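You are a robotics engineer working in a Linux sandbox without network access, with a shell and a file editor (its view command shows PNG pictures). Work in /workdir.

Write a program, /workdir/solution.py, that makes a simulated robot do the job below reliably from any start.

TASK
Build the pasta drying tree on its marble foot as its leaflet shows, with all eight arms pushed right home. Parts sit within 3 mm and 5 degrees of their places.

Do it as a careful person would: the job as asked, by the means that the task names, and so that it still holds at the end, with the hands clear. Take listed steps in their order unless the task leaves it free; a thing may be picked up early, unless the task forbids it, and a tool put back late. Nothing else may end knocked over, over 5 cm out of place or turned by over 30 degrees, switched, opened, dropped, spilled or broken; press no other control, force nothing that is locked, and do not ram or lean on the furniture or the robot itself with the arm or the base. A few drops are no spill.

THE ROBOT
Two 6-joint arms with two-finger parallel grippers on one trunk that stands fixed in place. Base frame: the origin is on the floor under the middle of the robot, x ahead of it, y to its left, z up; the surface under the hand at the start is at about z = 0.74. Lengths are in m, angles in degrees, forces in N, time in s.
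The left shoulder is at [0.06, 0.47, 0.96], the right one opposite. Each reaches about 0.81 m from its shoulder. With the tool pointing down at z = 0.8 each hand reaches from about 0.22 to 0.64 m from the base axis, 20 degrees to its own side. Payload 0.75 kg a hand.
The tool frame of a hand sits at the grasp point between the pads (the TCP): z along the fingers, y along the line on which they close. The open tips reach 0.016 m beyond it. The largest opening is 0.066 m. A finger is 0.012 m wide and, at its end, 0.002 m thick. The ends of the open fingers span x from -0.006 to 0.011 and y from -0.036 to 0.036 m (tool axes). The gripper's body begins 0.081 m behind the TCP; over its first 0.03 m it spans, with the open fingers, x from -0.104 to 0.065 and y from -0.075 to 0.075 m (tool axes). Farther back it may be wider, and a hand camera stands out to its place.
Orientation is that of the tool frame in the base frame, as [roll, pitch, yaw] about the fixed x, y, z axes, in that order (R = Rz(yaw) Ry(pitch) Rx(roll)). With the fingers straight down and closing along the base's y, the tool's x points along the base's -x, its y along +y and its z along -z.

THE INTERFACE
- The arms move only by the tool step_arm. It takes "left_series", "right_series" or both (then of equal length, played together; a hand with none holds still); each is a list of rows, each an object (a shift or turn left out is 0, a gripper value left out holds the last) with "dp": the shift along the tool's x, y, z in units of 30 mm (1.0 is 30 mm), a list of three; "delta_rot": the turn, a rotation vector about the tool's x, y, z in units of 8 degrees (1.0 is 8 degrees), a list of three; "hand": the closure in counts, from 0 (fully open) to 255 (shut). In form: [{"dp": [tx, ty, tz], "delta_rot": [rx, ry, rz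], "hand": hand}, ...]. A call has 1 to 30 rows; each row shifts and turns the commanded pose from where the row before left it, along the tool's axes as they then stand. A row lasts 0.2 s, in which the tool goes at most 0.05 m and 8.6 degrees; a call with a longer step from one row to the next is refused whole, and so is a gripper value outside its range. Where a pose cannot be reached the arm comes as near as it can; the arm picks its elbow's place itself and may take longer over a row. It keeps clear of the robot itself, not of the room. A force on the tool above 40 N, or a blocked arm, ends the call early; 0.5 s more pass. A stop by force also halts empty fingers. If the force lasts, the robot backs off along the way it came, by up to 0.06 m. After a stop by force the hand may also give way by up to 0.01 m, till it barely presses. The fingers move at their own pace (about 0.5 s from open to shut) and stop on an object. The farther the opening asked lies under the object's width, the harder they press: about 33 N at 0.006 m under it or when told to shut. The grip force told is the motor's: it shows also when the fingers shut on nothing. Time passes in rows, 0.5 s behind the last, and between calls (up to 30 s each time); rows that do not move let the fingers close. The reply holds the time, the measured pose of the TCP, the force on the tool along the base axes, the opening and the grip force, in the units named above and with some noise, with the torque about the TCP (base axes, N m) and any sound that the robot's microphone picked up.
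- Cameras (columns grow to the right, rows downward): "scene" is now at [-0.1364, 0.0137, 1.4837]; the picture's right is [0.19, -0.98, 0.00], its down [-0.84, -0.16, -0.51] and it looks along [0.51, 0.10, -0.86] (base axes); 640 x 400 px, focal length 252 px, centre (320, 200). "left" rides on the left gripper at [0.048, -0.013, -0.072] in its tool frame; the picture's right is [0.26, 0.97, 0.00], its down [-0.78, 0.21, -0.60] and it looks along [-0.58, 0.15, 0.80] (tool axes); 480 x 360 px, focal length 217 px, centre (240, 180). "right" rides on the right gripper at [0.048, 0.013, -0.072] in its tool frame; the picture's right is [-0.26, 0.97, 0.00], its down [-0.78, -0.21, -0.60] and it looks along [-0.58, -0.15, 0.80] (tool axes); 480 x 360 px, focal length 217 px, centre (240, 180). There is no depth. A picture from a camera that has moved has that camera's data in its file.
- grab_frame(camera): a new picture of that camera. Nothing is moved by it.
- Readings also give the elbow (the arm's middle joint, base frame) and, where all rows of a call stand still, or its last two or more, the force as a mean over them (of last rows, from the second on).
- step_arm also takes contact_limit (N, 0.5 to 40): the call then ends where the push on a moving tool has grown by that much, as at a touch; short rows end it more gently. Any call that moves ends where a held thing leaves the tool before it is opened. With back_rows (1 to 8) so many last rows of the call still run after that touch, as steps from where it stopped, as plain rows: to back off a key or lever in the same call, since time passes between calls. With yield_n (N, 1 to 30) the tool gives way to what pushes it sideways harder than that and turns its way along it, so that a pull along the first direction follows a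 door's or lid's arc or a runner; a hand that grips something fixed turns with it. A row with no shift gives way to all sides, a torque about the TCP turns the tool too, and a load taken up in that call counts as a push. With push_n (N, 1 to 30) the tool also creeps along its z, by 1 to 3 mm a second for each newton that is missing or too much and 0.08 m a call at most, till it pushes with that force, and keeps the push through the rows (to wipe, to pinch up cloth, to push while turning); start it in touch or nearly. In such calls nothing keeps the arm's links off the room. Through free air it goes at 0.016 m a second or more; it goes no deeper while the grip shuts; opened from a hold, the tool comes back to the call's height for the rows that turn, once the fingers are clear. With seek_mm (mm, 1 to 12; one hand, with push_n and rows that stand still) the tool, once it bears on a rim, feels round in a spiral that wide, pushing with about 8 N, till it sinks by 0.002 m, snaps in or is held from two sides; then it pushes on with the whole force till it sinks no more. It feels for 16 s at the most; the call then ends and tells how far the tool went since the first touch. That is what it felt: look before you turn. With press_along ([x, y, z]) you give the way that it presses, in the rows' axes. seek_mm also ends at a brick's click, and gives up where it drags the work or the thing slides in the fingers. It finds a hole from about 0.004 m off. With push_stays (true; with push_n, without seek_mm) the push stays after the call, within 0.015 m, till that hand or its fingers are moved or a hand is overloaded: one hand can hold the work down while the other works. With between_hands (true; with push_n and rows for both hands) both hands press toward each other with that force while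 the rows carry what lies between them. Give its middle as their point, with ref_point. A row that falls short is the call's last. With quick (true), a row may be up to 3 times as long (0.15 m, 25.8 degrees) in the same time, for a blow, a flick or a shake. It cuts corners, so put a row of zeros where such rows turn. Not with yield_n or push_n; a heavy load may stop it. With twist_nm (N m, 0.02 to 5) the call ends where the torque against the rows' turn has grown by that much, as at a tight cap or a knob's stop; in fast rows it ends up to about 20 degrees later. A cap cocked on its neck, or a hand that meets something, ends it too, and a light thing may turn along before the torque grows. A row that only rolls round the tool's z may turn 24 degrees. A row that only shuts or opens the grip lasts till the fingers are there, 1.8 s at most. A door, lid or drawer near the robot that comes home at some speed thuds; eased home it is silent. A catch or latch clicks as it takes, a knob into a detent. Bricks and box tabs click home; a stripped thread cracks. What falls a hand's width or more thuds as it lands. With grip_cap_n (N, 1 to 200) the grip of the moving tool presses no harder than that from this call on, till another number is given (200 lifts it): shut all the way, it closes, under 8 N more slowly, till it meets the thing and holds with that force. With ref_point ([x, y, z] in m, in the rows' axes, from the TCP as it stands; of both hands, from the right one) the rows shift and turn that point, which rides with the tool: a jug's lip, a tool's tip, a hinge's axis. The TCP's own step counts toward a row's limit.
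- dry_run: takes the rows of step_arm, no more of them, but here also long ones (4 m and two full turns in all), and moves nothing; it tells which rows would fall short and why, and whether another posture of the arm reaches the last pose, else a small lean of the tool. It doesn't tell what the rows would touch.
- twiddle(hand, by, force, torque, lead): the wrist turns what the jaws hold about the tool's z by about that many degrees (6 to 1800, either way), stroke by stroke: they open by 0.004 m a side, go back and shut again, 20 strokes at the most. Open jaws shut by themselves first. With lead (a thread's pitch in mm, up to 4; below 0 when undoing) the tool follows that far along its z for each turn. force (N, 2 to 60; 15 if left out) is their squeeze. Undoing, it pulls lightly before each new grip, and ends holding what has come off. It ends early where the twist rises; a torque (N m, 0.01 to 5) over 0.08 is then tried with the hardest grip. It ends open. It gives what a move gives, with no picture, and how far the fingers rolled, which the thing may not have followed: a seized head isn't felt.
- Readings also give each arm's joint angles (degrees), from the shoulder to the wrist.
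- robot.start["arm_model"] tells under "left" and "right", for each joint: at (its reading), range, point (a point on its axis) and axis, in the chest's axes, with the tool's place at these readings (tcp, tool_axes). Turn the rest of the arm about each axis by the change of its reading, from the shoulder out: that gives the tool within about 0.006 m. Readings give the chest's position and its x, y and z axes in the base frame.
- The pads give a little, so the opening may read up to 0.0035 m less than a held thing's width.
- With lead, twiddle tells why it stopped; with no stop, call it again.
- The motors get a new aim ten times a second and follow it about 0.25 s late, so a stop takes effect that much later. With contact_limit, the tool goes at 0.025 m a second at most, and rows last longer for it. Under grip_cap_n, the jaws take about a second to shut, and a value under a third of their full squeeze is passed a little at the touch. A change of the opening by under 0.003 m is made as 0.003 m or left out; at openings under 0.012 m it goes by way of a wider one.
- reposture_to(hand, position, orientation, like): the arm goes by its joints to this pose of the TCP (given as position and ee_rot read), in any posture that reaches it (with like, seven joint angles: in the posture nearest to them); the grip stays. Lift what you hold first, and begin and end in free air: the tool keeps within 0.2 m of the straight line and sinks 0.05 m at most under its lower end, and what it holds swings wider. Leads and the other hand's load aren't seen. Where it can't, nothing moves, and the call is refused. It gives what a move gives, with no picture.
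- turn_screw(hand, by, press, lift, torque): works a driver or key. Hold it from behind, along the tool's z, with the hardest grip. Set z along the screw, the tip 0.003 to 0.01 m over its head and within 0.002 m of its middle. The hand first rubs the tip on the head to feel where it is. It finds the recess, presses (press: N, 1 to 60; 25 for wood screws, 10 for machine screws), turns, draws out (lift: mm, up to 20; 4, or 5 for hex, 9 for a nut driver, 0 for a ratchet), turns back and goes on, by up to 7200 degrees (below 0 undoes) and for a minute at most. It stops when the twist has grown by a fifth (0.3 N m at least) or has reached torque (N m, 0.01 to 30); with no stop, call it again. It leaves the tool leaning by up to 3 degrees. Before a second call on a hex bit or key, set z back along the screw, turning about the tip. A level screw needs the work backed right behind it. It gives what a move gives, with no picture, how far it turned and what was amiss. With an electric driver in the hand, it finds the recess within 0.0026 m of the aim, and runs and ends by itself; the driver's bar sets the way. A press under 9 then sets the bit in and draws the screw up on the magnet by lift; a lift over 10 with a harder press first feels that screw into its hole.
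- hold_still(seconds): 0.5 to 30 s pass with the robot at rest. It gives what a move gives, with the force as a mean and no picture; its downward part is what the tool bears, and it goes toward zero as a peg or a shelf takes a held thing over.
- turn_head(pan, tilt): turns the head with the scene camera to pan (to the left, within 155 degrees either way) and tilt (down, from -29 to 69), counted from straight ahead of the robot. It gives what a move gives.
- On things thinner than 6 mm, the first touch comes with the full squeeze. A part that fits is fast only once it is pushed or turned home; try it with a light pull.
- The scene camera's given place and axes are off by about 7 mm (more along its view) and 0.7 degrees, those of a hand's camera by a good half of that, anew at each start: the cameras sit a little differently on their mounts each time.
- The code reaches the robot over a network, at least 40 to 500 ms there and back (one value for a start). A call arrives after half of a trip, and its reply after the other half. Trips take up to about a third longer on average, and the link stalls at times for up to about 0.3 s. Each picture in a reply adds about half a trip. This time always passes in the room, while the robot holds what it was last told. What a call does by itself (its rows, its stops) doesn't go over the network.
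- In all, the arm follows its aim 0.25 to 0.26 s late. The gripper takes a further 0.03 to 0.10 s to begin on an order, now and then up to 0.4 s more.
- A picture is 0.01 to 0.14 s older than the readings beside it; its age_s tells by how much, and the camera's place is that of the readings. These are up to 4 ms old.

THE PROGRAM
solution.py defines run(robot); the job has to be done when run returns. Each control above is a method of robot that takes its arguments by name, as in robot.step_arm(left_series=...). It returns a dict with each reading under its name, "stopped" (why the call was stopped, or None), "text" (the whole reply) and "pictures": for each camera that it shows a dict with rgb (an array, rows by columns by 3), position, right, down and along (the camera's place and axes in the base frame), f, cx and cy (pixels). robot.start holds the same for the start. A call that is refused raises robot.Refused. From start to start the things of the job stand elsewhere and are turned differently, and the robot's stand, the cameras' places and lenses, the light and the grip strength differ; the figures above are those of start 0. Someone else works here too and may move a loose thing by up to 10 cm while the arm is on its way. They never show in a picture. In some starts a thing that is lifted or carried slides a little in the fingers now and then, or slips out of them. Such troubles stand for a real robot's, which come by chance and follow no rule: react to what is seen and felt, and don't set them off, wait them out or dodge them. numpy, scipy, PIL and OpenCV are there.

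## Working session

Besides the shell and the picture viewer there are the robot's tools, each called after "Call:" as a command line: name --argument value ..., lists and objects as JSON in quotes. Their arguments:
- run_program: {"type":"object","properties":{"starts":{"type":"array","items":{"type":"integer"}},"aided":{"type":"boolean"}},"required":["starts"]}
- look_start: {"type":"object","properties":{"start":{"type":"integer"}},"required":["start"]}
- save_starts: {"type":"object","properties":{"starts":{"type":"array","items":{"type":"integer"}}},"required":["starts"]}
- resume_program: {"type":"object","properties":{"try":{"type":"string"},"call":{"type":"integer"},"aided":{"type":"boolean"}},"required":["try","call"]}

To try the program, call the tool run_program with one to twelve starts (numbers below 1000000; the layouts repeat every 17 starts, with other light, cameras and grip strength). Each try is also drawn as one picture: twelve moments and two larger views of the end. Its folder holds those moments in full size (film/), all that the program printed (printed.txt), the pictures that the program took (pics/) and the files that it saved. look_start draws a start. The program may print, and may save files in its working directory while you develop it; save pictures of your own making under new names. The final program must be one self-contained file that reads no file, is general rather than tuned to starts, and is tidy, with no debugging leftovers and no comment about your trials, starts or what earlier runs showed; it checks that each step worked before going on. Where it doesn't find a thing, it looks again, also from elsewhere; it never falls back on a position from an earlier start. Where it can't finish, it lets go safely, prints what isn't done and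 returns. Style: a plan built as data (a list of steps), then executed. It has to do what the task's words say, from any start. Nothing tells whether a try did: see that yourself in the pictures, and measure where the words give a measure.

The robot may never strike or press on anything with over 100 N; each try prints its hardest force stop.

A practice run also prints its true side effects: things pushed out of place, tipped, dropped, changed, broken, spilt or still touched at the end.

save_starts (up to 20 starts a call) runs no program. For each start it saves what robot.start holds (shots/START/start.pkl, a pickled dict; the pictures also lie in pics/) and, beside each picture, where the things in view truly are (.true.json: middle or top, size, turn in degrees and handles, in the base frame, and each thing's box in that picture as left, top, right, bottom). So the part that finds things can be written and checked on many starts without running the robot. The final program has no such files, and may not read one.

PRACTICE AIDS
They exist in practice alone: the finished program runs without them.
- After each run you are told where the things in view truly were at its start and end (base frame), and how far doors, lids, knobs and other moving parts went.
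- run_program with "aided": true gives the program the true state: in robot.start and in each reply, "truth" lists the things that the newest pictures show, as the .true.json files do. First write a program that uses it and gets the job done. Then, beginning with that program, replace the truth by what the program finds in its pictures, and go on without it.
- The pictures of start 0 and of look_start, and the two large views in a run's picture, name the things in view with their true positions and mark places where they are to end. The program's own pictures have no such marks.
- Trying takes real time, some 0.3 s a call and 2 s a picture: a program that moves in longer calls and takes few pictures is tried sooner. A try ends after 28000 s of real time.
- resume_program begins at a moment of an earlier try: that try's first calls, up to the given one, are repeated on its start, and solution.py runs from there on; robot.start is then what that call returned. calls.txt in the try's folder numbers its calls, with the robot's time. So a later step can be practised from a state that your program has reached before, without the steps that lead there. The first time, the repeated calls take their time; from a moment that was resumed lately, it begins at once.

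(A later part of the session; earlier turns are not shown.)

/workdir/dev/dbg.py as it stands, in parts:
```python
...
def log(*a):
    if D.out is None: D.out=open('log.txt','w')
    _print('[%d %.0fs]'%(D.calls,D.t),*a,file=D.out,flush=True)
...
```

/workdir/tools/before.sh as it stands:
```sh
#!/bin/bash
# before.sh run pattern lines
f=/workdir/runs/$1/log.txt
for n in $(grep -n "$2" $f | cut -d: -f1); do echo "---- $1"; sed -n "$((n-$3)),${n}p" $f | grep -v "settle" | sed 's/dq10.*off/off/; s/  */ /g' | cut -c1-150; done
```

Call:
run_program --starts '[34,35,36,38,40,42,45,48]' --aided true

```text
start 34: the program ran to its end; ended at 895 s after 433 calls; force stops 0; side effects: none; picture: runs/025_start34/film.png
truly, at the start (base frame, m): marble foot middle [0.434, 0.022, 0.76], turned -101.0 degrees; tall column middle [0.329, 0.437, 0.812], turned -178.0 degrees; dark hub middle [0.468, 0.426, 0.765], turned -21.0 degrees; short spacer middle [0.449, 0.294, 0.767], turned -170.0 degrees; teal hub middle [0.396, 0.191, 0.765], turned -13.0 degrees; ball finial middle [0.563, 0.343, 0.766], turned -154.0 degrees; drying arm middle [0.291, -0.246, 0.761], turned 180.0 degrees; drying arm middle [0.325, -0.239, 0.761], turned 180.0 degrees; drying arm middle [0.36, -0.232, 0.761], turned 180.0 degrees; drying arm middle [0.394, -0.226, 0.761], turned 180.0 degrees; drying arm middle [0.429, -0.219, 0.761], turned 180.0 degrees; drying arm middle [0.463, -0.212, 0.761], turned 180.0 degrees; drying arm middle [0.497, -0.206, 0.761], turned 180.0 degrees; drying arm middle [0.532, -0.199, 0.761], turned 180.0 degrees; arm rest middle [0.411, -0.222, 0.75], turned -79.0 degrees; leaflet middle [0.699, -0.17, 0.873], turned -90.0 degrees
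truly, at the end (base frame, m): marble foot middle [0.383, -0.009, 0.76], turned -10.0 degrees; tall column middle [0.383, -0.009, 0.838], turned -100.0 degrees; dark hub middle [0.383, -0.009, 0.921], turned 170.0 degrees; short spacer middle [0.57, 0.005, 0.757], turned 68.0 degrees; teal hub middle [0.382, 0.204, 0.765], turned 25.0 degrees; ball finial middle [0.563, 0.343, 0.766], turned -154.0 degrees; drying arm middle [0.43, -0.075, 0.919], turned 125.0 degrees; drying arm middle [0.449, 0.038, 0.919], turned -145.0 degrees; drying arm middle [0.337, 0.058, 0.919], turned -55.0 degrees; drying arm middle [0.315, -0.056, 0.919], turned 35.0 degrees; drying arm middle [0.43, -0.219, 0.761], turned -167.0 degrees; drying arm middle [0.464, -0.212, 0.761], turned -162.0 degrees; drying arm middle [0.499, -0.205, 0.761], turned 175.0 degrees; drying arm middle [0.533, -0.199, 0.761], turned -164.0 degrees
[41] trouble (bring the foot within reach): the foot was not seen where it should be
[59] trouble (put the column on the foot): the column slipped in the left hand
[73] trouble (put the column on the foot): the foot was not seen where it should be
[100] trouble (bring the foot within reach): the foot was not seen where it should be
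[396] trouble (put the spacer on the dark hub): the spacer slipped in the left hand
[400] trouble (put the spacer on the dark hub): the spacer could not be taken as it lay
[404] trouble (put the spacer on the dark hub): the spacer could not be taken as it lay
[408] trouble (put the spacer on the dark hub): the spacer could not be taken as it lay
[412] trouble (put the spacer on the dark hub): the spacer could not be taken as it lay
[416] trouble (put the spacer on the dark hub): the spacer could not be taken as it lay
[420] trouble (put the spacer on the dark hub): the spacer could not be taken as it lay
[424] trouble (put the spacer on the dark hub): the spacer could not be taken as it lay
[428] trouble (put the spacer on the dark hub): the spacer could not be taken as it lay
[432] trouble (put the spacer on the dark hub): the spacer could not be taken as it lay
[433] not done: put the spacer on the dark hub
[433] calls 433 pics 107 cpu 79

start 35: the program ran to its end; ended at 1120 s after 431 calls; force stops 0; side effects: pt column on the floor; picture: runs/025_start35/film.png
truly, at the start (base frame, m): marble foot middle [0.497, -0.041, 0.76], turned -116.0 degrees; tall column middle [0.452, 0.168, 0.812], turned 16.0 degrees; dark hub middle [0.373, 0.223, 0.765], turned 135.0 degrees; short spacer middle [0.511, 0.27, 0.767], turned -82.0 degrees; teal hub middle [0.346, -0.082, 0.765], turned 19.0 degrees; ball finial middle [0.452, 0.345, 0.766], turned 19.0 degrees; drying arm middle [0.364, -0.307, 0.761], turned 0.0 degrees; drying arm middle [0.398, -0.302, 0.761], turned 0.0 degrees; drying arm middle [0.433, -0.297, 0.761], turned 0.0 degrees; drying arm middle [0.467, -0.292, 0.761], turned 0.0 degrees; drying arm middle [0.502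, -0.286, 0.761], turned 0.0 degrees; drying arm middle [0.537, -0.281, 0.761], turned 0.0 degrees; drying arm middle [0.571, -0.276, 0.761], turned 0.0 degrees; drying arm middle [0.606, -0.271, 0.761], turned 0.0 degrees; arm rest middle [0.485, -0.289, 0.75], turned -82.0 degrees
truly, at the end (base frame, m): marble foot middle [0.425, -0.019, 0.76], turned -119.0 degrees; tall column middle [0.661, 0.488, 0.017], turned 62.0 degrees; dark hub middle [0.373, 0.223, 0.765], turned 135.0 degrees; short spacer middle [0.511, 0.27, 0.767], turned -82.0 degrees; teal hub middle [0.356, 0.338, 0.765], turned -61.0 degrees; ball finial middle [0.452, 0.345, 0.766], turned 19.0 degrees; drying arm middle [0.364, -0.307, 0.761], turned 0.0 degrees; drying arm middle [0.398, -0.302, 0.761], turned 0.0 degrees; drying arm middle [0.433, -0.297, 0.761], turned 0.0 degrees; drying arm middle [0.467, -0.292, 0.761], turned 0.0 degrees; drying arm middle [0.502, -0.286, 0.761], turned 0.0 degrees; drying arm middle [0.537, -0.281, 0.761], turned 0.0 degrees; drying arm middle [0.571, -0.276, 0.761], turned 0.0 degrees; drying arm middle [0.606, -0.271, 0.761], turned 0.0 degrees
[73] trouble (put the column on the foot): the column slipped in the left hand
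[92] trouble (put the column on the foot): the foot was not seen where it should be
[103] trouble (bring the foot within reach): the column was not seen where it should be
[130] trouble (put the column on the foot): the foot was not seen where it should be
[142] trouble (bring the foot within reach): the column was not seen where it should be
[189] trouble (put the column on the foot): the column is not to be found
[230] trouble (put the column on the foot): the column is not to be found
[270] trouble (put the column on the foot): the column is not to be found
[310] trouble (put the column on the foot): the column is not to be found
[350] trouble (put the column on the foot): the column is not to be found
[390] trouble (put the column on the foot): the column is not to be found
[429] trouble (put the column on the foot): the column is not to be found
[431] not done: put the column on the foot
[431] calls 431 pics 140 cpu 145

start 36: the program ran to its end; ended at 1560 s after 658 calls; force stops 0; side effects: pt arm on the floor; picture: runs/025_start36/film.png
truly, at the start (base frame, m): marble foot middle [0.437, 0.084, 0.76], turned -116.0 degrees; tall column middle [0.584, 0.178, 0.812], turned -52.0 degrees; dark hub middle [0.422, 0.32, 0.765], turned 42.0 degrees; short spacer middle [0.498, 0.39, 0.767], turned -93.0 degrees; teal hub middle [0.546, 0.29, 0.765], turned 43.0 degrees; ball finial middle [0.4, 0.226, 0.766], turned 70.0 degrees; drying arm middle [0.352, -0.114, 0.761], turned 0.0 degrees; drying arm middle [0.386, -0.124, 0.761], turned 0.0 degrees; drying arm middle [0.419, -0.133, 0.761], turned 0.0 degrees; drying arm middle [0.453, -0.143, 0.761], turned 0.0 degrees; drying arm middle [0.487, -0.152, 0.761], turned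 0.0 degrees; drying arm middle [0.521, -0.161, 0.761], turned 0.0 degrees; drying arm middle [0.554, -0.171, 0.761], turned 0.0 degrees; drying arm middle [0.588, -0.18, 0.761], turned 0.0 degrees; arm rest middle [0.47, -0.147, 0.75], turned -106.0 degrees; leaflet middle [0.768, -0.129, 0.873], turned -91.0 degrees
truly, at the end (base frame, m): marble foot middle [0.446, 0.087, 0.76], turned -88.0 degrees; tall column middle [0.446, 0.087, 0.838], turned -88.0 degrees; dark hub middle [0.446, 0.087, 0.921], turned 3.0 degrees; short spacer middle [0.446, 0.087, 0.959], turned 93.0 degrees; teal hub middle [0.469, 0.258, 0.768], turned -82.0 degrees; ball finial middle [0.37, 0.422, 0.766], turned -90.0 degrees; drying arm middle [0.254, -0.072, 0.005], turned 60.0 degrees; drying arm middle [0.505, 0.032, 0.919], turned 137.0 degrees; drying arm middle [0.5, 0.148, 0.919], turned -132.0 degrees; drying arm middle [0.386, 0.142, 0.919], turned -42.0 degrees; drying arm middle [0.391, 0.028, 0.919], turned 48.0 degrees; drying arm middle [0.519, -0.162, 0.761], turned -18.0 degrees; drying arm middle [0.553, -0.171, 0.761], turned -17.0 degrees; drying arm middle [0.586, -0.181, 0.761], turned -17.0 degrees
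[59] trouble (put the column on the foot): the column slipped in the left hand
[67] trouble (put the column on the foot): the spacer is no longer where it was
[97] trouble (put the column on the foot): the column does not go into its fit
[127] trouble (put the dark hub on the column): the dark hub is turned another way
[176] trouble (push arm 1 of 4 home in the dark hub): the arm 8 slipped in the right hand
[204] trouble (push arm 1 of 4 home in the dark hub): the arm 7 does not go into its fit
[407] trouble (put the teal hub on the spacer): the teal hub was not seen where it should be
[423] trouble (put the teal hub on the spacer): the teal hub slipped in the left hand
[454] trouble (put the teal hub on the spacer): the teal hub is not to be found
[486] trouble (put the teal hub on the spacer): the teal hub is not to be found
[518] trouble (put the teal hub on the spacer): the teal hub is not to be found
[550] trouble (put the teal hub on the spacer): the teal hub is not to be found
[582] trouble (put the teal hub on the spacer): the teal hub is not to be found
[614] trouble (put the teal hub on the spacer): the teal hub is not to be found
[646] trouble (put the teal hub on the spacer): the teal hub is not to be found
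[657] trouble (put the teal hub on the spacer): the teal hub was not seen where it should be
[658] not done: put the teal hub on the spacer
[658] calls 658 pics 207 cpu 312

start 38: the program ran to its end; ended at 1324 s after 659 calls; force stops 0; side effects: none; picture: runs/025_start38/film.png
truly, at the start (base frame, m): marble foot middle [0.485, -0.086, 0.76], turned -107.0 degrees; tall column middle [0.397, 0.189, 0.812], turned 42.0 degrees; dark hub middle [0.495, 0.241, 0.765], turned -64.0 degrees; short spacer middle [0.433, 0.361, 0.767], turned 117.0 degrees; teal hub middle [0.438, 0.073, 0.765], turned 178.0 degrees; ball finial middle [0.335, 0.049, 0.766], turned 24.0 degrees; drying arm middle [0.359, -0.309, 0.761], turned 0.0 degrees; drying arm middle [0.394, -0.309, 0.761], turned 0.0 degrees; drying arm middle [0.429, -0.308, 0.761], turned 0.0 degrees; drying arm middle [0.464, -0.307, 0.761], turned 0.0 degrees; drying arm middle [0.499, -0.306, 0.761], turned 0.0 degrees; drying arm middle [0.534, -0.305, 0.761], turned 0.0 degrees; drying arm middle [0.569, -0.304, 0.761], turned 0.0 degrees; drying arm middle [0.604, -0.304, 0.761], turned 0.0 degrees; arm rest middle [0.481, -0.306, 0.75], turned -89.0 degrees; leaflet middle [0.749, -0.22, 0.873], turned -90.0 degrees
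truly, at the end (base frame, m): marble foot middle [0.426, -0.006, 0.76], turned -42.0 degrees; tall column middle [0.427, -0.006, 0.838], turned 49.0 degrees; dark hub middle [0.426, -0.006, 0.921], turned -40.0 degrees; short spacer middle [0.427, -0.006, 0.959], turned 141.0 degrees; teal hub middle [0.427, -0.006, 0.997], turned 143.0 degrees; ball finial middle [0.426, -0.006, 1.034], turned -37.0 degrees; drying arm middle [0.507, 0.003, 0.919], turned -174.0 degrees; drying arm middle [0.418, 0.075, 0.919], turned -85.0 degrees; drying arm middle [0.345, -0.015, 0.919], turned 5.0 degrees; drying arm middle [0.435, -0.087, 0.919], turned 96.0 degrees; drying arm middle [0.363, 0.044, 0.995], turned -125.0 degrees; drying arm middle [0.378, -0.071, 0.995], turned 53.0 degrees; drying arm middle [0.492, -0.054, 0.995], turned 143.0 degrees; drying arm middle [0.475, 0.06, 0.995], turned -127.0 degrees
[31] trouble (make room for the tree): the teal hub slipped in the left hand
[424] trouble (push arm 1 of 4 home in the teal hub): the arm 3 slipped in the right hand
[429] trouble (push arm 1 of 4 home in the teal hub): the arm 2 was not seen where it should be
[659] calls 659 pics 140 cpu 81

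start 40: the program ran to its end; ended at 291 s after 124 calls; force stops 0; side effects: none; picture: runs/025_start40/film.png
truly, at the start (base frame, m): marble foot middle [0.385, 0.021, 0.76], turned -90.0 degrees; tall column middle [0.459, 0.196, 0.812], turned -146.0 degrees; dark hub middle [0.533, -0.007, 0.765], turned 164.0 degrees; short spacer middle [0.436, 0.314, 0.767], turned 58.0 degrees; teal hub middle [0.53, 0.114, 0.765], turned -104.0 degrees; ball finial middle [0.543, 0.317, 0.766], turned 117.0 degrees; drying arm middle [0.284, -0.232, 0.761], turned 0.0 degrees; drying arm middle [0.319, -0.234, 0.761], turned 0.0 degrees; drying arm middle [0.354, -0.236, 0.761], turned 0.0 degrees; drying arm middle [0.389, -0.237, 0.761], turned 0.0 degrees; drying arm middle [0.424, -0.239, 0.761], turned 0.0 degrees; drying arm middle [0.459, -0.24, 0.761], turned 0.0 degrees; drying arm middle [0.494, -0.242, 0.761], turned 0.0 degrees; drying arm middle [0.529, -0.243, 0.761], turned 0.0 degrees; arm rest middle [0.406, -0.238, 0.75], turned -93.0 degrees; leaflet middle [0.701, 0.26, 0.873], turned 90.0 degrees
truly, at the end (base frame, m): marble foot middle [0.385, 0.021, 0.76], turned -90.0 degrees; tall column middle [0.385, 0.021, 0.838], turned 91.0 degrees; dark hub middle [0.559, 0.054, 0.768], turned -70.0 degrees; short spacer middle [0.436, 0.314, 0.767], turned 58.0 degrees; teal hub middle [0.329, 0.243, 0.765], turned -91.0 degrees; ball finial middle [0.543, 0.317, 0.766], turned 117.0 degrees; drying arm middle [0.284, -0.232, 0.761], turned 0.0 degrees; drying arm middle [0.319, -0.234, 0.761], turned 0.0 degrees; drying arm middle [0.354, -0.236, 0.761], turned 0.0 degrees; drying arm middle [0.389, -0.237, 0.761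], turned 0.0 degrees; drying arm middle [0.424, -0.239, 0.761], turned 0.0 degrees; drying arm middle [0.459, -0.24, 0.761], turned 0.0 degrees; drying arm middle [0.494, -0.242, 0.761], turned 0.0 degrees; drying arm middle [0.529, -0.243, 0.761], turned 0.0 degrees
[49] trouble (put the column on the foot): the column slipped in the left hand
[87] trouble (put the dark hub on the column): the dark hub slipped in the left hand
[96] trouble (put the dark hub on the column): the dark hub was not seen where it should be
[100] trouble (put the dark hub on the column): the dark hub was not seen where it should be
[104] trouble (put the dark hub on the column): the dark hub was not seen where it should be
[105] trouble (put the dark hub on the column): the dark hub was not seen where it should be
[109] trouble (put the dark hub on the column): the dark hub was not seen where it should be
[113] trouble (put the dark hub on the column): the dark hub was not seen where it should be
[117] trouble (put the dark hub on the column): the dark hub was not seen where it should be
[121] trouble (put the dark hub on the column): the dark hub was not seen where it should be
[123] trouble (put the dark hub on the column): the dark hub could not be taken as it lay
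[124] not done: put the dark hub on the column
[124] calls 124 pics 41 cpu 60

start 42: the program ran to its end; ended at 1408 s after 675 calls; force stops 1, the hardest at 42 N; side effects: pt arm is still touched; picture: runs/025_start42/film.png
truly, at the start (base frame, m): marble foot middle [0.385, -0.126, 0.76], turned -154.0 degrees; tall column middle [0.524, 0.3, 0.812], turned -17.0 degrees; dark hub middle [0.325, 0.267, 0.765], turned 166.0 degrees; short spacer middle [0.514, 0.115, 0.767], turned -25.0 degrees; teal hub middle [0.515, 0.028, 0.765], turned 176.0 degrees; ball finial middle [0.509, 0.225, 0.766], turned -60.0 degrees; drying arm middle [0.318, -0.359, 0.761], turned 0.0 degrees; drying arm middle [0.353, -0.36, 0.761], turned 0.0 degrees; drying arm middle [0.388, -0.361, 0.761], turned 0.0 degrees; drying arm middle [0.423, -0.361, 0.761], turned 0.0 degrees; drying arm middle [0.458, -0.362, 0.761], turned 0.0 degrees; drying arm middle [0.493, -0.363, 0.761], turned 0.0 degrees; drying arm middle [0.528, -0.363, 0.761], turned 0.0 degrees; drying arm middle [0.563, -0.364, 0.761], turned 0.0 degrees; arm rest middle [0.44, -0.362, 0.75], turned -91.0 degrees; leaflet middle [0.701, 0.16, 0.873], turned 90.0 degrees
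truly, at the end (base frame, m): marble foot middle [0.351, -0.058, 0.76], turned 38.0 degrees; tall column middle [0.351, -0.058, 0.838], turned 36.0 degrees; dark hub middle [0.351, -0.058, 0.921], turned 35.0 degrees; short spacer middle [0.351, -0.058, 0.959], turned -57.0 degrees; teal hub middle [0.351, -0.058, 0.997], turned -148.0 degrees; ball finial middle [0.509, 0.225, 0.766], turned -60.0 degrees; drying arm middle [0.432, -0.071, 0.919], turned 170.0 degrees; drying arm middle [0.364, 0.023, 0.919], turned -100.0 degrees; drying arm middle [0.271, -0.045, 0.919], turned -10.0 degrees; drying arm middle [0.27, -0.502, 1.097], turned -179.0 degrees; drying arm middle [0.339, -0.139, 0.919], turned 80.0 degrees; drying arm middle [0.393, -0.128, 0.995], turned 122.0 degrees; drying arm middle [0.42, -0.015, 0.995], turned -159.0 degrees; drying arm middle [0.309, 0.011, 0.995], turned -59.0 degrees; arm rest middle [0.439, -0.362, 0.75], turned -91.0 degrees
[33] trouble (make room for the tree): the teal hub slipped in the left hand
[37] trouble (make room for the tree): the teal hub was not seen where it should be
[87] trouble (bring the foot within reach): the foot slipped in the right hand
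[118] trouble (put the column on the foot): the column slipped in the left hand
[148] trouble (put the dark hub on the column): the dark hub is turned another way
[257] trouble (push arm 2 of 4 home in the dark hub): the arm 4 does not go into its fit
[349] trouble (push arm 4 of 4 home in the dark hub): the arm 1 slipped in the right hand
[615] trouble (push arm 4 of 4 home in the teal hub): the arm 1 could not be taken as it lay
[619] trouble (push arm 4 of 4 home in the teal hub): the arm 1 could not be taken as it lay
[623] trouble (push arm 4 of 4 home in the teal hub): the arm 1 could not be taken as it lay
[627] trouble (push arm 4 of 4 home in the teal hub): the arm 1 could not be taken as it lay
[631] trouble (push arm 4 of 4 home in the teal hub): the arm 1 could not be taken as it lay
[635] trouble (push arm 4 of 4 home in the teal hub): the arm 1 could not be taken as it lay
[639] trouble (push arm 4 of 4 home in the teal hub): the arm 1 could not be taken as it lay
[643] trouble (push arm 4 of 4 home in the teal hub): the arm 1 could not be taken as it lay
[647] trouble (push arm 4 of 4 home in the teal hub): the arm 1 could not be taken as it lay
[670] trouble (push arm 4 of 4 home in the teal hub): the right arm was stopped
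[674] there is no place to put the arm 1 down
[675] not done: push arm 4 of 4 home in the teal hub
[675] calls 675 pics 159 cpu 156

start 45: the program ran to its end; ended at 365 s after 164 calls; force stops 0; side effects: none; picture: runs/025_start45/film.png
truly, at the start (base frame, m): marble foot middle [0.411, -0.083, 0.76], turned -102.0 degrees; tall column middle [0.492, 0.049, 0.812], turned 121.0 degrees; dark hub middle [0.562, 0.122, 0.765], turned 3.0 degrees; short spacer middle [0.4, 0.311, 0.767], turned 59.0 degrees; teal hub middle [0.374, 0.121, 0.765], turned -41.0 degrees; ball finial middle [0.44, 0.23, 0.766], turned -104.0 degrees; drying arm middle [0.314, -0.283, 0.761], turned 0.0 degrees; drying arm middle [0.349, -0.282, 0.761], turned 0.0 degrees; drying arm middle [0.384, -0.282, 0.761], turned 0.0 degrees; drying arm middle [0.419, -0.281, 0.761], turned 0.0 degrees; drying arm middle [0.454, -0.28, 0.761], turned 0.0 degrees; drying arm middle [0.489, -0.28, 0.761], turned 0.0 degrees; drying arm middle [0.524, -0.279, 0.761], turned 0.0 degrees; drying arm middle [0.559, -0.278, 0.761], turned 0.0 degrees; arm rest middle [0.437, -0.281, 0.75], turned -89.0 degrees; leaflet middle [0.742, -0.224, 0.873], turned -90.0 degrees
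truly, at the end (base frame, m): marble foot middle [0.373, -0.033, 0.76], turned -121.0 degrees; tall column middle [0.357, -0.149, 0.772], turned -175.0 degrees; dark hub middle [0.562, 0.122, 0.765], turned 3.0 degrees; short spacer middle [0.4, 0.311, 0.767], turned 59.0 degrees; teal hub middle [0.515, 0.323, 0.765], turned -150.0 degrees; ball finial middle [0.44, 0.23, 0.766], turned -104.0 degrees; drying arm middle [0.314, -0.283, 0.761], turned 97.0 degrees; drying arm middle [0.351, -0.359, 0.757], turned 91.0 degrees; drying arm middle [0.384, -0.281, 0.761], turned 99.0 degrees; drying arm middle [0.419, -0.281, 0.761], turned 97.0 degrees; drying arm middle [0.454, -0.28, 0.761], turned 97.0 degrees; drying arm middle [0.489, -0.28, 0.761], turned 97.0 degrees; drying arm middle [0.524, -0.279, 0.761], turned 97.0 degrees; drying arm middle [0.559, -0.278, 0.761], turned 97.0 degrees; arm rest middle [0.437, -0.281, 0.75], turned -89.0 degrees; leaflet middle [0.742, -0.224, 0.873], turned -90.0 degrees
[30] trouble (make room for the tree): the teal hub is turned another way
[78] trouble (put the column on the foot): the column slipped in the left hand
[96] trouble (put the column on the foot): the column could not be taken as it lay
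[103] trouble (put the column on the foot): the column could not be taken as it lay
[110] trouble (put the column on the foot): the column could not be taken as it lay
[117] trouble (put the column on the foot): the column could not be taken as it lay
[164] rt, host, host.top_seats())
    ~~~~~~~~^^^^^^^^^^^^^^^^^^^^^^^^^^^^^^^^^^^^^^^^^
  File "solution.py", line 1762, in fit
    self.seek(part)
    ~~~~~~~~~^^^^^^
  File "solution.py", line 1323, in seek
    self.scan(view, part)
    ~~~~~~~~~^^^^^^^^^^^^
  File "solution.py", line 1297, in scan
    part.absences = 0 if self.track(view, part) else part.absences + self.in_plain_view(view, part, 0.42)
                         ~~~~~~~~~~^^^^^^^^^^^^
  File "solution.py", line 1964, in g
    r=f(s,*a,**k)
  File "solution.py", line 796, in track
    expected, doubt, axes = self.expectation(view, part)
                            ~~~~~~~~~~~~~~~~^^^^^^^^^^^^
  File "solution.py", line 762, in expectation
    axes = (inverse(view.camera.world()) @ part.parent.world())[:3, :3]
                                           ^^^^^^^^^^^^^^^^^
AttributeError: 'NoneType' object has no attribute 'world'

[164] calls 164 pics 46 cpu 76

start 48: the program ran to its end; ended at 700 s after 267 calls; force stops 0; side effects: pt hub teal on the floor; picture: runs/025_start48/film.png
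truly, at the start (base frame, m): marble foot middle [0.543, 0.048, 0.76], turned -77.0 degrees; tall column middle [0.46, 0.29, 0.812], turned -79.0 degrees; dark hub middle [0.576, 0.351, 0.765], turned 170.0 degrees; short spacer middle [0.594, 0.256, 0.767], turned -32.0 degrees; teal hub middle [0.478, 0.194, 0.765], turned 51.0 degrees; ball finial middle [0.371, 0.295, 0.766], turned 179.0 degrees; drying arm middle [0.392, -0.176, 0.761], turned 0.0 degrees; drying arm middle [0.424, -0.19, 0.761], turned 0.0 degrees; drying arm middle [0.456, -0.204, 0.761], turned 0.0 degrees; drying arm middle [0.488, -0.218, 0.761], turned 0.0 degrees; drying arm middle [0.52, -0.232, 0.761], turned 0.0 degrees; drying arm middle [0.552, -0.246, 0.761], turned 0.0 degrees; drying arm middle [0.584, -0.26, 0.761], turned 0.0 degrees; drying arm middle [0.616, -0.274, 0.761], turned 0.0 degrees; arm rest middle [0.504, -0.225, 0.75], turned -114.0 degrees
truly, at the end (base frame, m): marble foot middle [0.543, 0.048, 0.76], turned -77.0 degrees; tall column middle [0.46, 0.29, 0.812], turned -79.0 degrees; dark hub middle [0.576, 0.351, 0.765], turned 170.0 degrees; short spacer middle [0.594, 0.256, 0.767], turned -32.0 degrees; teal hub middle [0.33, -0.28, 0.028], turned -160.0 degrees; ball finial middle [0.372, 0.297, 0.766], turned 180.0 degrees; drying arm middle [0.392, -0.176, 0.761], turned 0.0 degrees; drying arm middle [0.424, -0.19, 0.761], turned 0.0 degrees; drying arm middle [0.456, -0.204, 0.761], turned 0.0 degrees; drying arm middle [0.488, -0.218, 0.761], turned 0.0 degrees; drying arm middle [0.52, -0.232, 0.761], turned 0.0 degrees; drying arm middle [0.552, -0.246, 0.761], turned 0.0 degrees; drying arm middle [0.584, -0.26, 0.761], turned 0.0 degrees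; drying arm middle [0.616, -0.274, 0.761], turned 0.0 degrees
[33] trouble (make room for the tree): the teal hub slipped in the left hand
[58] trouble (make room for the tree): the teal hub is not to be found
[84] trouble (make room for the tree): the teal hub is not to be found
[110] trouble (make room for the tree): the teal hub is not to be found
[136] trouble (make room for the tree): the teal hub is not to be found
[162] trouble (make room for the tree): the teal hub is not to be found
[188] trouble (make room for the tree): the teal hub is not to be found
[214] trouble (make room for the tree): the teal hub is not to be found
[240] trouble (make room for the tree): the teal hub is not to be found
[266] trouble (make room for the tree): the teal hub is not to be found
[267] not done: make room for the tree
[267] calls 267 pics 118 cpu 88
```

```bash
cd /workdir; grep -H "slipped\|not to be seen" runs/0{19,20,21,22,23,24}*/log.txt | cut -c1-170; echo; grep -H "DROPPED" runs/025*/log.txt; grep -H "TEXT" runs/0{22,23,24}*/log.txt | cut -d: -f2- | sed 's/^\[[^]]*\]//' | sed 's/[0-9.]\+/N/g' | sort | uniq -c | sort -rn | head -20
```

```text
runs/022_start10/log.txt:[57 133s] ## trouble (bring the foot within reach): the foot slipped from the left hand
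runs/022_start10/log.txt:[74 167s] ## trouble (bring the foot within reach): the foot slipped from the left hand
runs/022_start4/log.txt:[336 810s] ## trouble (put the spacer on the dark hub): the spacer slipped from the left hand
runs/023_start10/log.txt:[55 130s] ## trouble (bring the foot within reach): the foot slipped from the left hand
runs/023_start10/log.txt:[78 178s] ## trouble (bring the foot within reach): the foot slipped from the left hand
runs/023_start13/log.txt:[308 610s] ## trouble (put the spacer on the dark hub): the spacer slipped from the left hand
runs/023_start16/log.txt:[348 711s] ## trouble (put the teal hub on the spacer): the teal hub slipped from the left hand
runs/023_start2/log.txt:[202 439s] ## trouble (push arm 2 of 4 home in the dark hub): the arm 7 slipped from the right hand
runs/023_start2/log.txt:[373 798s] ## trouble (put the teal hub on the spacer): the teal hub slipped from the left hand
runs/023_start9/log.txt:[89 173s] ## trouble (bring the foot within reach): the foot slipped from the right hand
runs/024_start27/log.txt:[52 123s] ## trouble (bring the foot within reach): the foot slipped in the left hand

runs/025_start34/log.txt:[57 133s]   DROPPED column 13 [372.  369.9 810. ]
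runs/025_start34/log.txt:[394 806s]   DROPPED spacer 10 [ 427.3   67.9 1014.1]
runs/025_start35/log.txt:[70 177s]   DROPPED column 0 [449.5 170.2 808.4]
runs/025_start36/log.txt:[58 129s]   DROPPED column 2 [523.  130.9 820.5]
runs/025_start36/log.txt:[174 367s]   DROPPED arm 8 4 [333.2 -67.3 832.5]
runs/025_start36/log.txt:[421 840s]   DROPPED teal hub 13 [ 508.4  220.8 1003.7]
runs/025_start38/log.txt:[29 69s]   DROPPED teal hub 1 [407.3  95.8 882.4]
runs/025_start38/log.txt:[422 848s]   DROPPED arm 3 6 [ 423.  -314.3  948.9]
runs/025_start40/log.txt:[47 107s]   DROPPED column 0 [461.9 189.9 840.4]
runs/025_start40/log.txt:[85 184s]   DROPPED dark hub 8 [414.9  -2.6 997.1]
runs/025_start42/log.txt:[31 74s]   DROPPED teal hub 0 [492.4  45.8 850.5]
runs/025_start42/log.txt:[116 245s]   DROPPED column 0 [510.6 251.  838.4]
runs/025_start42/log.txt:[347 717s]   DROPPED arm 1 10 [ 350.2 -261.9  831.8]
runs/025_start45/log.txt:[75 185s]   DROPPED column 11 [409.8  -6.2 826.2]
runs/025_start48/log.txt:[31 84s]   DROPPED teal hub 13 [ 365.5  286.8 1036.5]
      9     TEXT step_arm ['stopped in row N (left hand): the held thing left the tool; the commanded pose is now the measured one']
      2     TEXT step_arm ['stopped in row N (right hand): the held thing left the tool; the commanded pose is now the measured one']
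      1     TEXT step_arm ['heard: thud, thud, thud']
```

```bash
cd /workdir; tools/before.sh 022_start4 "spacer slipped" 6; tools/before.sh 023_start13 "spacer slipped" 14; tools/before.sh 023_start16 "hub slipped" 6;  tools/before.sh 023_start2 "slipped" 6; cat runs/022_start4/printed.txt runs/023_start16/printed.txt
```

```text
---- 022_start4
[327 792s] pic 75 left
[327 792s] track spacer OK 0.98/154 [-0.5 -0.3 -0.1 0.1 0.1 -0. ]
[333 804s] GRASPED left spacer w 33.1 tilt 35 [ 0.1 0. -0.3 0.1 -0.1 -0. ] q [ 0. 25. 129. -78. 30. 132.]
[335 809s] TEXT step_arm ['stopped in row 4 (left hand): the held thing left the tool; the commanded pose is now the measured one']
[336 810s] ## trouble (put the spacer on the dark hub): the spacer slipped from the left hand
---- 023_start13
[294 590s] TURNED -0 -0.3 F [ 3.8 -3.6 0.5] [442.5 57.1 739.9]
[298 594s] pic 72 left
[298 594s] track dark hub OK 0.85/223 [ 0.5 0.5 -0.7 -0.2 -0.5 0.4]
[298 594s] track column OK 1.00/44 [ 0.8 0.1 0. 0. -0.2 -0.1]
[298 594s] truth foot [446, 58, 760] y92 t0 | column [446, 58, 838] y-89 t0 | dark hub [446, 58, 921] y-179 t0 | d22 | d22 | d22 | d22
[298 594s] ## done: square up the tree under the dark hub
[300 598s] pic 73 left
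[300 598s] track spacer OK 0.90/168 [ 0.7 -0.9 0.8 -0.3 -0.2 -0.5]
[302 601s] pic 74 left
[302 601s] track spacer OK 0.89/167 [-0.5 0.2 -0.3 -0. 0. -0.2]
[306 607s] GRASPED left spacer w 33.1 tilt 25 [ 1.8 -0.1 1.2 -0.2 0.2 0.1] q [-25. 21. 131. -55. 26. 113.]
[307 609s] TEXT step_arm ['stopped in row 7 (left hand): the held thing left the tool; the commanded pose is now the measured one']
[308 610s] ## trouble (put the spacer on the dark hub): the spacer slipped from the left hand
---- 023_start16
[340 698s] pic 81 left
[340 698s] track teal hub OK 0.95/273 [-0.6 -0.1 -0.2 -0.1 0.1 -0.1]
[345 706s] GRASPED left teal hub w 55.4 tilt 25 [ 2.6 0.1 -0. 0.2 0.1 -0.2] q [ -48. 16. 141. 64. 26. -123.]
[347 710s] TEXT step_arm ['stopped in row 5 (left hand): the held thing left the tool; the commanded pose is now the measured one']
[348 711s] ## trouble (put the teal hub on the spacer): the teal hub slipped from the left hand
---- 023_start2
[196 426s] pic 51 right
[196 426s] track arm 7 OK 0.89/164 [ 0. -0.7 -0.3 0.3 0.1 -0. ]
[199 432s] GRASPED right arm 7 w 8.8 tilt 15 [ 1.1 -0. 0.1 -0. 0.2 -0. ] q [ 47. 30. 109. 13. 28. -35.]
[201 438s] TEXT step_arm ['stopped in row 8 (right hand): the held thing left the tool; the commanded pose is now the measured one']
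[202 439s] ## trouble (push arm 2 of 4 home in the dark hub): the arm 7 slipped from the right hand
---- 023_start2
[365 783s] pic 90 left
[365 783s] track teal hub OK 0.90/266 [-0.4 -0.4 -0. 0. -0.1 -0.1]
[370 792s] GRASPED left teal hub w 55.7 tilt 35 [ 1.4 -0.1 -0.5 -0.1 -0.1 0.1] q [ -6. 47. 81. -46. 57. 108.]
[372 797s] TEXT step_arm ['stopped in row 4 (left hand): the held thing left the tool; the commanded pose is now the measured one']
[373 798s] ## trouble (put the teal hub on the spacer): the teal hub slipped from the left hand
[336] trouble (put the spacer on the dark hub): the spacer slipped from the left hand
[363] trouble (put the spacer on the dark hub): the spacer could not be taken as it lay
[368] trouble (put the spacer on the dark hub): the spacer was not seen where it should be
[389] trouble (put the spacer on the dark hub): the spacer could not be taken as it lay
[616] trouble (push arm 4 of 4 home in the teal hub): the arm 2 does not go into its fit
[676] trouble (put the finial on the teal hub): the finial does not go into its fit
[698] trouble (put the finial on the teal hub): the finial does not go into its fit
[716] trouble (put the finial on the teal hub): the finial does not go into its fit
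[733] trouble (put the finial on the teal hub): the finial does not go into its fit
[773] calls 773 pics 165 cpu 95
[99] trouble (put the dark hub on the column): the dark hub was not seen where it should be
[348] trouble (put the teal hub on the spacer): the teal hub slipped from the left hand
[354] trouble (put the teal hub on the spacer): the teal hub is turned another way
[572] trouble (bring the foot within reach): neither hand can slide the foot
[614] trouble (bring the foot within reach): neither hand can slide the foot
[614] trouble (bring the foot within reach): neither hand can slide the foot
[614] trouble (bring the foot within reach): neither hand can slide the foot
[614] trouble (bring the foot within reach): neither hand can slide the foot
[614] trouble (bring the foot within reach): neither hand can slide the foot
[614] trouble (bring the foot within reach): neither hand can slide the foot
[614] trouble (bring the foot within reach): neither hand can slide the foot
[614] trouble (bring the foot within reach): neither hand can slide the foot
[614] trouble (bring the foot within reach): neither hand can slide the foot
[615] not done: bring the foot within reach
[615] calls 615 pics 138 cpu 77
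```

```bash
cd /workdir; cat dev/load.py tools/crop.py; sed 's/dq10.*off/off/; s/  */ /g' runs/025_start34/log.txt | grep -v settle | awk -F'[][ ]' '$2>=30 && $2<=112' | cut -c1-170
```

```text
import sys,glob,pickle,types,json
exec(''.join(open(f).read() for f in sorted(glob.glob('/workdir/src/*.py'))))
np.set_printoptions(precision=1,suppress=True,linewidth=200)
_m=sys.modules['sol']=types.ModuleType('sol')
for _n,_c in list(globals().items()):
    if isinstance(_c,type) and _c.__module__ not in('builtins','collections','itertools','scipy.spatial._qhull'): setattr(_m,_n,_c)
def mmdeg(x): return np.r_[x[:3]/MM,x[3:]/DEG]
def pic(f):
    d=json.load(open(f[:-4]+'.json')); d['rgb']=cv2.imread(f)[:,:,::-1].copy(); return d
import gzip
def load(f,robot=None):
    class U(pickle.Unpickler):
        def persistent_load(s,i): return robot if i=='robot' else KINDS[i[5:]] if i[0]=='k' else KINDS[i[6:]].shape
    return U(gzip.open(f)).load()
def view_of(run,n):
    b,rgb,f,c,free,cam=load(glob.glob(f'/workdir/runs/{run:03d}_*' if isinstance(run,int) else f'/workdir/runs/{run}')[0]+f'/pic{n:03d}.pkl')
    v=View(dict(rgb=rgb,f=f,cx=c[0]+.5,cy=c[1]+.5),cam); v.free=free
    return b,v
import sys,cv2,numpy as np,glob
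# crop.py run x0 y0 w h scale cols n...   (coordinates in the 2x overlay)
r=glob.glob('/workdir/runs/%s*'%sys.argv[1])[0]; x,y,w,h=map(int,sys.argv[2:6]); sc=float(sys.argv[6]); cols=int(sys.argv[7]); ims=[]
for n in sys.argv[8:]:
    im=cv2.resize(cv2.imread(r+'/fit%03d.jpg'%int(n))[y:y+h,x:x+w],None,fx=sc,fy=sc,interpolation=cv2.INTER_CUBIC if sc>1 else cv2.INTER_AREA); cv2.putText(im,n,(4,16),0,0.6,(0,255,255),2); ims.append(im)
while len(ims)%cols: ims.append(ims[0]*0)
cv2.imwrite('/tmp/m.png',np.vstack([np.hstack(ims[i:i+cols]) for i in range(0,len(ims),cols)]))
[30 70s] pic 11 left
[30 70s] track teal hub OK 0.89/199 0.89/199 [ 0.2 0.1 0.8 -0.2 -0.3 0.1]
[32 74s] push left [ 1.7 -1.3 3.6 -0.2 -0.3 -0.2] F [-6.3 5.3 12.7] other [0. 0. 0.] off 
[36 78s] pic 12 left
[36 78s] track teal hub OK 0.95/251 [ 0.1 -0.4 0.1 0.1 -0.3 -0.1]
[36 78s] ## done: make room for the tree
[36 78s] workplace [430. 30. 740.] foot [447.9 28.2 740. ] table [240. 615. 620.]
[41 93s] pic 13 right
[41 93s] track foot NO 0.20/89 0.99/90 [447.9 28.2 740. ]
[41 93s] track dark hub OK 0.75/59 0.75/59 [-32. 7.8 -7.3 -0.5 0.8 2.7]
[41 93s] track finial OK 0.90/143 [-1.1 -1.2 -1.2 0.1 0.5 -0.2]
[41 93s] track foot OK 0.99/86 [ 0. -0.1 0.2 0. -0.1 0.3]
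[41 93s] reconsider foot [ 0.1 0.6 0. 0. -0. -0.3]
[41 93s] ident foot OK 0.99/86 [431.2 24.8 740. ]
[41 93s] ## trouble (bring the foot within reach): the foot was not seen where it should be
[44 105s] pic 14 left
[44 105s] track foot OK 0.48/101 0.93/98 [16.4 0.6 0.1 0. -0.4 0.6]
[46 109s] pic 15 left
[46 109s] track foot OK 0.98/100 [-0.1 -0.8 0. -0.1 -0.1 0.8]
[46 109s] ## done: bring the foot within reach
[48 116s] pic 16 left
[48 116s] track column OK 0.87/205 [-0.4 -4.8 1. 0.1 0.1 -0.4]
[50 118s] pic 17 left
[50 118s] track column OK 0.92/186 [ 0.2 -0.2 0.1 0.1 -0.1 0. ]
[55 126s] GRASPED left column w 33.3 tilt 35 [ 0.9 -0.1 0.6 -0.4 0.1 0.2] q [ 17. 15. 134. -44. 55. 141.]
[57 133s] DROPPED column 13 [372. 369.9 810. ]
[59 136s] ## trouble (put the column on the foot): the column slipped in the left hand
[61 140s] pic 18 left
[61 140s] track dark hub OK 0.86/228 [ 0.6 0.5 -0.2 0.1 -0.1 0. ]
[61 140s] track spacer OK 0.89/172 [ 0.8 0.1 0. -0.1 -0.1 0.7]
[61 140s] track teal hub NO 0.10/169 0.44/82 [369.7 235.7 739.9]
[61 140s] track finial OK 0.79/142 0.72/142 [ 0.2 -0. -0. -0. -0. -0. ]
[61 140s] ident column OK 0.98/177 [345.5 341.4 757. ]
[63 146s] pic 19 left
[63 146s] track column OK 0.99/167 [-1.6 -0.9 -0.6 -0.1 0.2 0.1]
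[65 148s] pic 20 left
[65 148s] track column OK 0.99/151 [ 0.2 -0.2 -0.1 0.1 0.1 -0. ]
[69 154s] GRASPED left column w 33.2 tilt 5 [ 0.1 -0.1 1.9 -0. -0.2 0.4] q [-39. 20. 128. 10. 36. 78.]
[73 164s] pic 21 left
[73 164s] track column OK 0.93/114 0.94/114 [ 0.3 -0.3 -0.3 -0. 0.1 0.1]
[73 164s] ## trouble (put the column on the foot): the foot was not seen where it should be
[73 164s] SET DOWN column [350. 420. 740.]
[75 170s] pic 22 left
[75 170s] track column OK 0.88/109 0.96/112 [ 0.2 0.6 0.9 0.6 -0.2 0.2]
[77 174s] push left [ 2. 1.2 5.1 -0. -0.3 0. ] F [-12.4 -2. 17.6] other [0. 0. 0.] off 
[81 179s] pic 23 left
[81 179s] track column OK 0.95/156 [ 0.3 -0.7 0.6 -0.2 -0.1 -0.1]
[84 190s] pic 24 left
[84 190s] track arm 2 OK 0.92/144 [ 1.4 -0.8 1. -0. -0.1 0.2]
[84 190s] track arm 6 OK 0.87/76 [-1. -0. 1.5 -0. 0.2 0.5]
[84 190s] ident foot OK 0.89/123 [449.7 28.9 740. ]
[84 190s] workplace [430. 30. 740.] foot [449.7 28.9 740. ] table [240. 615. 620.]
[87 201s] pic 25 right
[87 201s] track foot OK 0.63/90 0.99/89 [-18. -6. 0.1 -0.2 -0. -0.6]
[87 201s] track foot OK 0.99/89 [-0. -0. 0. -0. -0. 0.6]
[87 201s] reconsider foot [-0.1 -0. 0. -0. -0. -0. ]
[89 203s] pic 26 right
[89 203s] track foot OK 0.97/98 [ 0.2 -0.3 0. -0.1 0. -0.3]
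[89 203s] track foot OK 0.97/87 [-0. -0. 0. -0. 0. -0.4]
[89 203s] reconsider foot [ 0. 0. 0. -0. 0. -0.2]
[92 208s] GRASPED right foot w 15.8 tilt 35 [ 0.2 0. 0.2 0.1 0. -0. ] q [ 47. 48. 76. 37. 31. -59.]
[100 228s] pic 27 left
[100 228s] track foot NO 0.08/98 0.16/82 [432.6 27.7 740. ]
[100 228s] ## trouble (bring the foot within reach): the foot was not seen where it should be
[102 231s] pic 28 left
[102 231s] track arm 1 OK 0.90/69 [-0.8 -1.7 2. -0.3 0. 0. ]
[102 231s] track arm 2 OK 0.83/149 [ 0.6 0.8 -1. 0.1 0. 0. ]
[102 231s] ident foot OK 0.92/100 [394.9 -22.6 740. ]
[102 231s] workplace [380. -10. 740.] foot [394.9 -22.6 740. ] table [240. 615. 620.]
[105 238s] pic 29 left
[105 238s] track foot OK 0.90/105 [ 0.9 0. -0.5 0.3 -0.3 -3.3]
[107 240s] pic 30 left
[107 240s] track foot OK 0.91/98 [ 0.3 0.2 0.3 0.1 -0.1 -0.3]
[110 245s] GRASPED left foot w 16.0 tilt 35 [-0.3 -0. 0.8 -0. -0.1 -0. ] q [-66. 49. 73. 43. 47. -80.]
```

```bash
cd /workdir; cat > tools/lg.sh <<'E'
#!/bin/bash
# lg.sh run from to
sed 's/dq10.*off/off/; s/  */ /g' /workdir/runs/$1/log.txt | grep -v "settle" | awk -F'[][ ]' -v a=$2 -v b=$3 '$2>=a && $2<=b' | cut -c1-${4:-150}
E
chmod +x tools/lg.sh; tools/lg.sh 025_start35 66 150
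```

```text
[68 172s] GRASPED left column w 33.6 tilt 35 [ 1.4 -0. 0. -0. 0.2 0. ] q [-27. 29. 107. -55. 31. 94.]
[70 177s] DROPPED column 0 [449.5 170.2 808.4]
[73 181s] ## trouble (put the column on the foot): the column slipped in the left hand
[75 185s] pic 18 left
[75 185s] track dark hub OK 0.74/66 0.76/66 [ 3.4 0.7 0.2 0.1 -0.4 0.1]
[75 185s] track spacer OK 0.80/155 [ 0.2 -0.8 -0.1 -0. 0. -0.4]
[75 185s] track finial OK 0.87/134 [ 0.2 0.1 0.2 0.1 -0.1 -0.1]
[75 185s] ident column OK 0.94/234 [449.5 171.8 740. ]
[77 192s] pic 19 left
[77 192s] track column OK 0.99/162 [-0.1 -0.5 -0.1 -0.1 0. 0.2]
[82 203s] pic 20 left
[82 203s] track column OK 0.96/170 [ 0.7 -0.5 0.1 -0.2 -0.2 0.1]
[88 218s] GRASPED left column w 33.3 tilt 35 [19.8 -0.1 28.4 -0.4 0. 0.4] q [-27. 24. 107. -49. 32. 86.]
[92 229s] pic 21 left
[92 229s] track column OK 0.88/139 0.99/137 [-1.8 -2.8 0.7 -2.3 1.1 -0.1]
[92 229s] track arm 1 OK 0.93/175 [ 0.9 1.5 -1.1 0.2 -0.1 -0. ]
[92 229s] track arm 2 OK 1.00/90 [-1.1 0.3 0.6 -0. -0.1 -0. ]
[92 229s] track arm 3 OK 0.98/167 [-0. -0.5 0.2 0. -0. 0.1]
[92 229s] track arm 4 OK 1.00/163 [-0. -0. -0. 0.1 -0. 0.1]
[92 229s] track arm 5 OK 1.00/155 [-0.1 -0.1 0.2 0.1 0.1 0.1]
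[92 229s] track arm 6 OK 0.99/160 [-0.1 -0.1 0. 0.1 0. 0.1]
[92 229s] ## trouble (put the column on the foot): the foot was not seen where it should be
[92 229s] SET DOWN column [530. 360. 740.]
[94 236s] pic 22 left
[94 236s] track column OK 0.99/137 0.98/137 [ 0. 0.2 0. 0.1 -0. -0.2]
[99 250s] push left [-11.9 -0.8 19.3 -0.1 2. -1.1] F [ 1.9 -1.6 4.9] other [0. 0. 0.] off 
[103 255s] pic 23 left
[103 255s] track column NO 0.35/124 0.28/124 [507.4 359.3 740. ]
[103 255s] ident column NO 0.60/284 [641.2 441.6 760.6]
[103 255s] ## trouble (bring the foot within reach): the column was not seen where it should be
[106 267s] pic 24 right
[106 267s] track foot OK 0.94/105 [ 0. -0. 0. -0. -0. -1.8]
[106 267s] reconsider foot [-0.2 0. 0. -0. -0. 0.8]
[106 267s] ident foot OK 0.94/105 [424. -15.8 740. ]
[109 280s] pic 25 left
[109 280s] track foot OK 1.00/84 [ 1.2 -0. -1.4 -0.1 -0.2 -0.7]
[111 284s] pic 26 left
[111 284s] track foot OK 0.98/96 [-1.5 -2. 0.2 -0.4 0.1 -0.4]
[111 284s] ## done: bring the foot within reach
[113 289s] pic 27 left
[113 289s] track spacer OK 0.83/92 [ 1.9 2.1 -0.2 0.2 -0.1 0.3]
[113 289s] track finial OK 0.93/103 [-0.2 0.3 0.4 -0. 0. -0.1]
[113 289s] ident column OK 0.90/167 [493.9 353.1 740. ]
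[115 297s] pic 28 left
[115 297s] track column OK 0.96/186 [-0.4 -1.7 1. -0.2 -0. -0.7]
[120 306s] pic 29 left
[120 306s] track column OK 0.92/182 [-0.9 0.5 -0.9 0.1 0.2 0.2]
[126 319s] GRASPED left column w 33.6 tilt 36 [14.9 0.1 12.7 0.8 0.6 -0.6] q [ -1. 36. 90. -35. 70. 122.]
[130 333s] pic 30 left
[130 333s] track column NO 0.42/118 0.60/126 [422.1 -11.9 822.5]
[130 333s] track column OK 0.60/118 0.51/128 [-3.8 3.5 1.9 3.4 1.7 -1.2]
[130 333s] track foot NO 1.00/12 [423.7 -16.3 740. ]
[130 333s] track arm 2 OK 1.00/105 [ 0. -0.1 1. -0. -0.3 -0. ]
[130 333s] track arm 3 OK 0.94/125 [ 0. 0.8 -0.8 0.1 0.2 0.1]
[130 333s] track arm 4 OK 0.96/156 [ 0. 0.3 -0.2 0.1 0. 0.1]
[130 333s] track arm 5 OK 1.00/147 [-0. 0.1 -0.1 0.1 -0. -0. ]
[130 333s] track arm 6 OK 0.99/149 [-0.1 -0.1 0. 0.1 -0. 0.1]
[130 333s] ## trouble (put the column on the foot): the foot was not seen where it should be
[130 333s] SET DOWN column [530. 360. 740.]
[133 345s] pic 31 left
[133 345s] track column OK 0.59/116 0.94/111 [ 2.5 -4.6 0.3 -3.3 -1.6 1.3]
[138 357s] push left [-8.5 -3.6 2.4 -0.8 0.6 0.2] F [-5.1 2.1 11.4] other [0. 0. 0.] off 
[141 363s] TEXT step_arm ['heard: thud']
[142 363s] pic 32 left
[142 363s] track column NO 0.14/138 0.19/139 [517.2 355.3 740. ]
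[142 363s] track dark hub OK 0.72/276 0.72/276 [ 1.4 -1. -0.3 0. -0.2 0.3]
[142 363s] track spacer OK 0.93/193 [ 1.1 0.7 1.1 -0.1 -0.2 -0.1]
[142 363s] track arm 1 OK 0.83/87 [ 0.7 0.2 -0.5 0.1 -0.1 -0. ]
[142 363s] track arm 2 OK 0.69/107 0.63/106 [ 0.2 -0. -0.5 0. 0. 0. ]
[142 363s] track arm 3 OK 0.80/89 0.74/89 [0.5 0.1 0.1 0. 0. 0. ]
[142 363s] track arm 4 OK 0.80/91 [ 0.2 0. 0.2 -0. -0. 0. ]
[142 363s] track arm 5 OK 0.73/102 0.72/102 [-0. 0. -0.1 0. -0. 0. ]
[142 363s] track arm 6 OK 0.66/95 0.72/93 [ 0. -0. 0.1 -0. 0. -0. ]
[142 363s] track arm 7 OK 0.74/112 0.75/112 [-0.1 0.1 -0.2 0. -0. -0. ]
[142 363s] track arm 8 OK 0.66/93 0.70/89 [-0.1 0.1 -0.1 0. -0. 0.1]
[142 363s] ident column NO 0.61/142 [276.3 168.8 756.2]
[142 363s] ## trouble (bring the foot within reach): the column was not seen where it should be
[145 376s] pic 33 right
[145 376s] track foot OK 0.93/105 [ 0. -0. 0. -0. -0. -1.3]
[145 376s] reconsider foot [-0. 0. 0. -0. -0. 0.4]
[145 376s] ident foot OK 0.93/105 [423.8 -16.6 740. ]
[148 388s] pic 34 left
[148 388s] track foot OK 1.00/83 [ 0.1 0.9 -4.4 0.1 -0.1 -1.3]
[150 393s] pic 35 left
[150 393s] track foot OK 0.95/97 [ 0. -0.5 -0.3 -0.1 -0.1 -0.1]
[150 393s] ## done: bring the foot within reach
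```

```bash
cd /workdir; sed -n 68,90p runs/025_start35/calls.txt | cut -c1-260; sed 's/  */ /g' runs/025_start35/log.txt | awk -F'[][ ]' '$2>=68 && $2<=100' | grep "settle\|TEXT\|REF" | cut -c1-200
```

```text
68 172.1 s step_arm
69 174.5 s step_arm
70 176.9 s step_arm
71 177.9 s reposture_to
72 179.3 s step_arm
73 180.8 s step_arm
74 185.4 s step_arm
75 185.8 s grab_frame
76 192.3 s step_arm
77 192.6 s grab_frame
78 196.0 s step_arm
79 198.4 s step_arm
80 200.8 s step_arm
81 203.3 s step_arm
82 203.6 s grab_frame
83 206.4 s step_arm
84 208.9 s step_arm
85 211.1 s step_arm
86 213.3 s step_arm
87 216.5 s step_arm
88 218.4 s step_arm
89 221.2 s step_arm
90 228.1 s step_arm
[81 203s] settle left 4 [ 3.1 -1. 42. -0.4 -0.7 0.3]
[86 213s] settle left 4 [-0.6 2.3 34.3 0.3 0.2 0.7]
[98 246s] settle left 4 [-7.8 -2.5 25.5 -0.3 1.7 -0.7]
```

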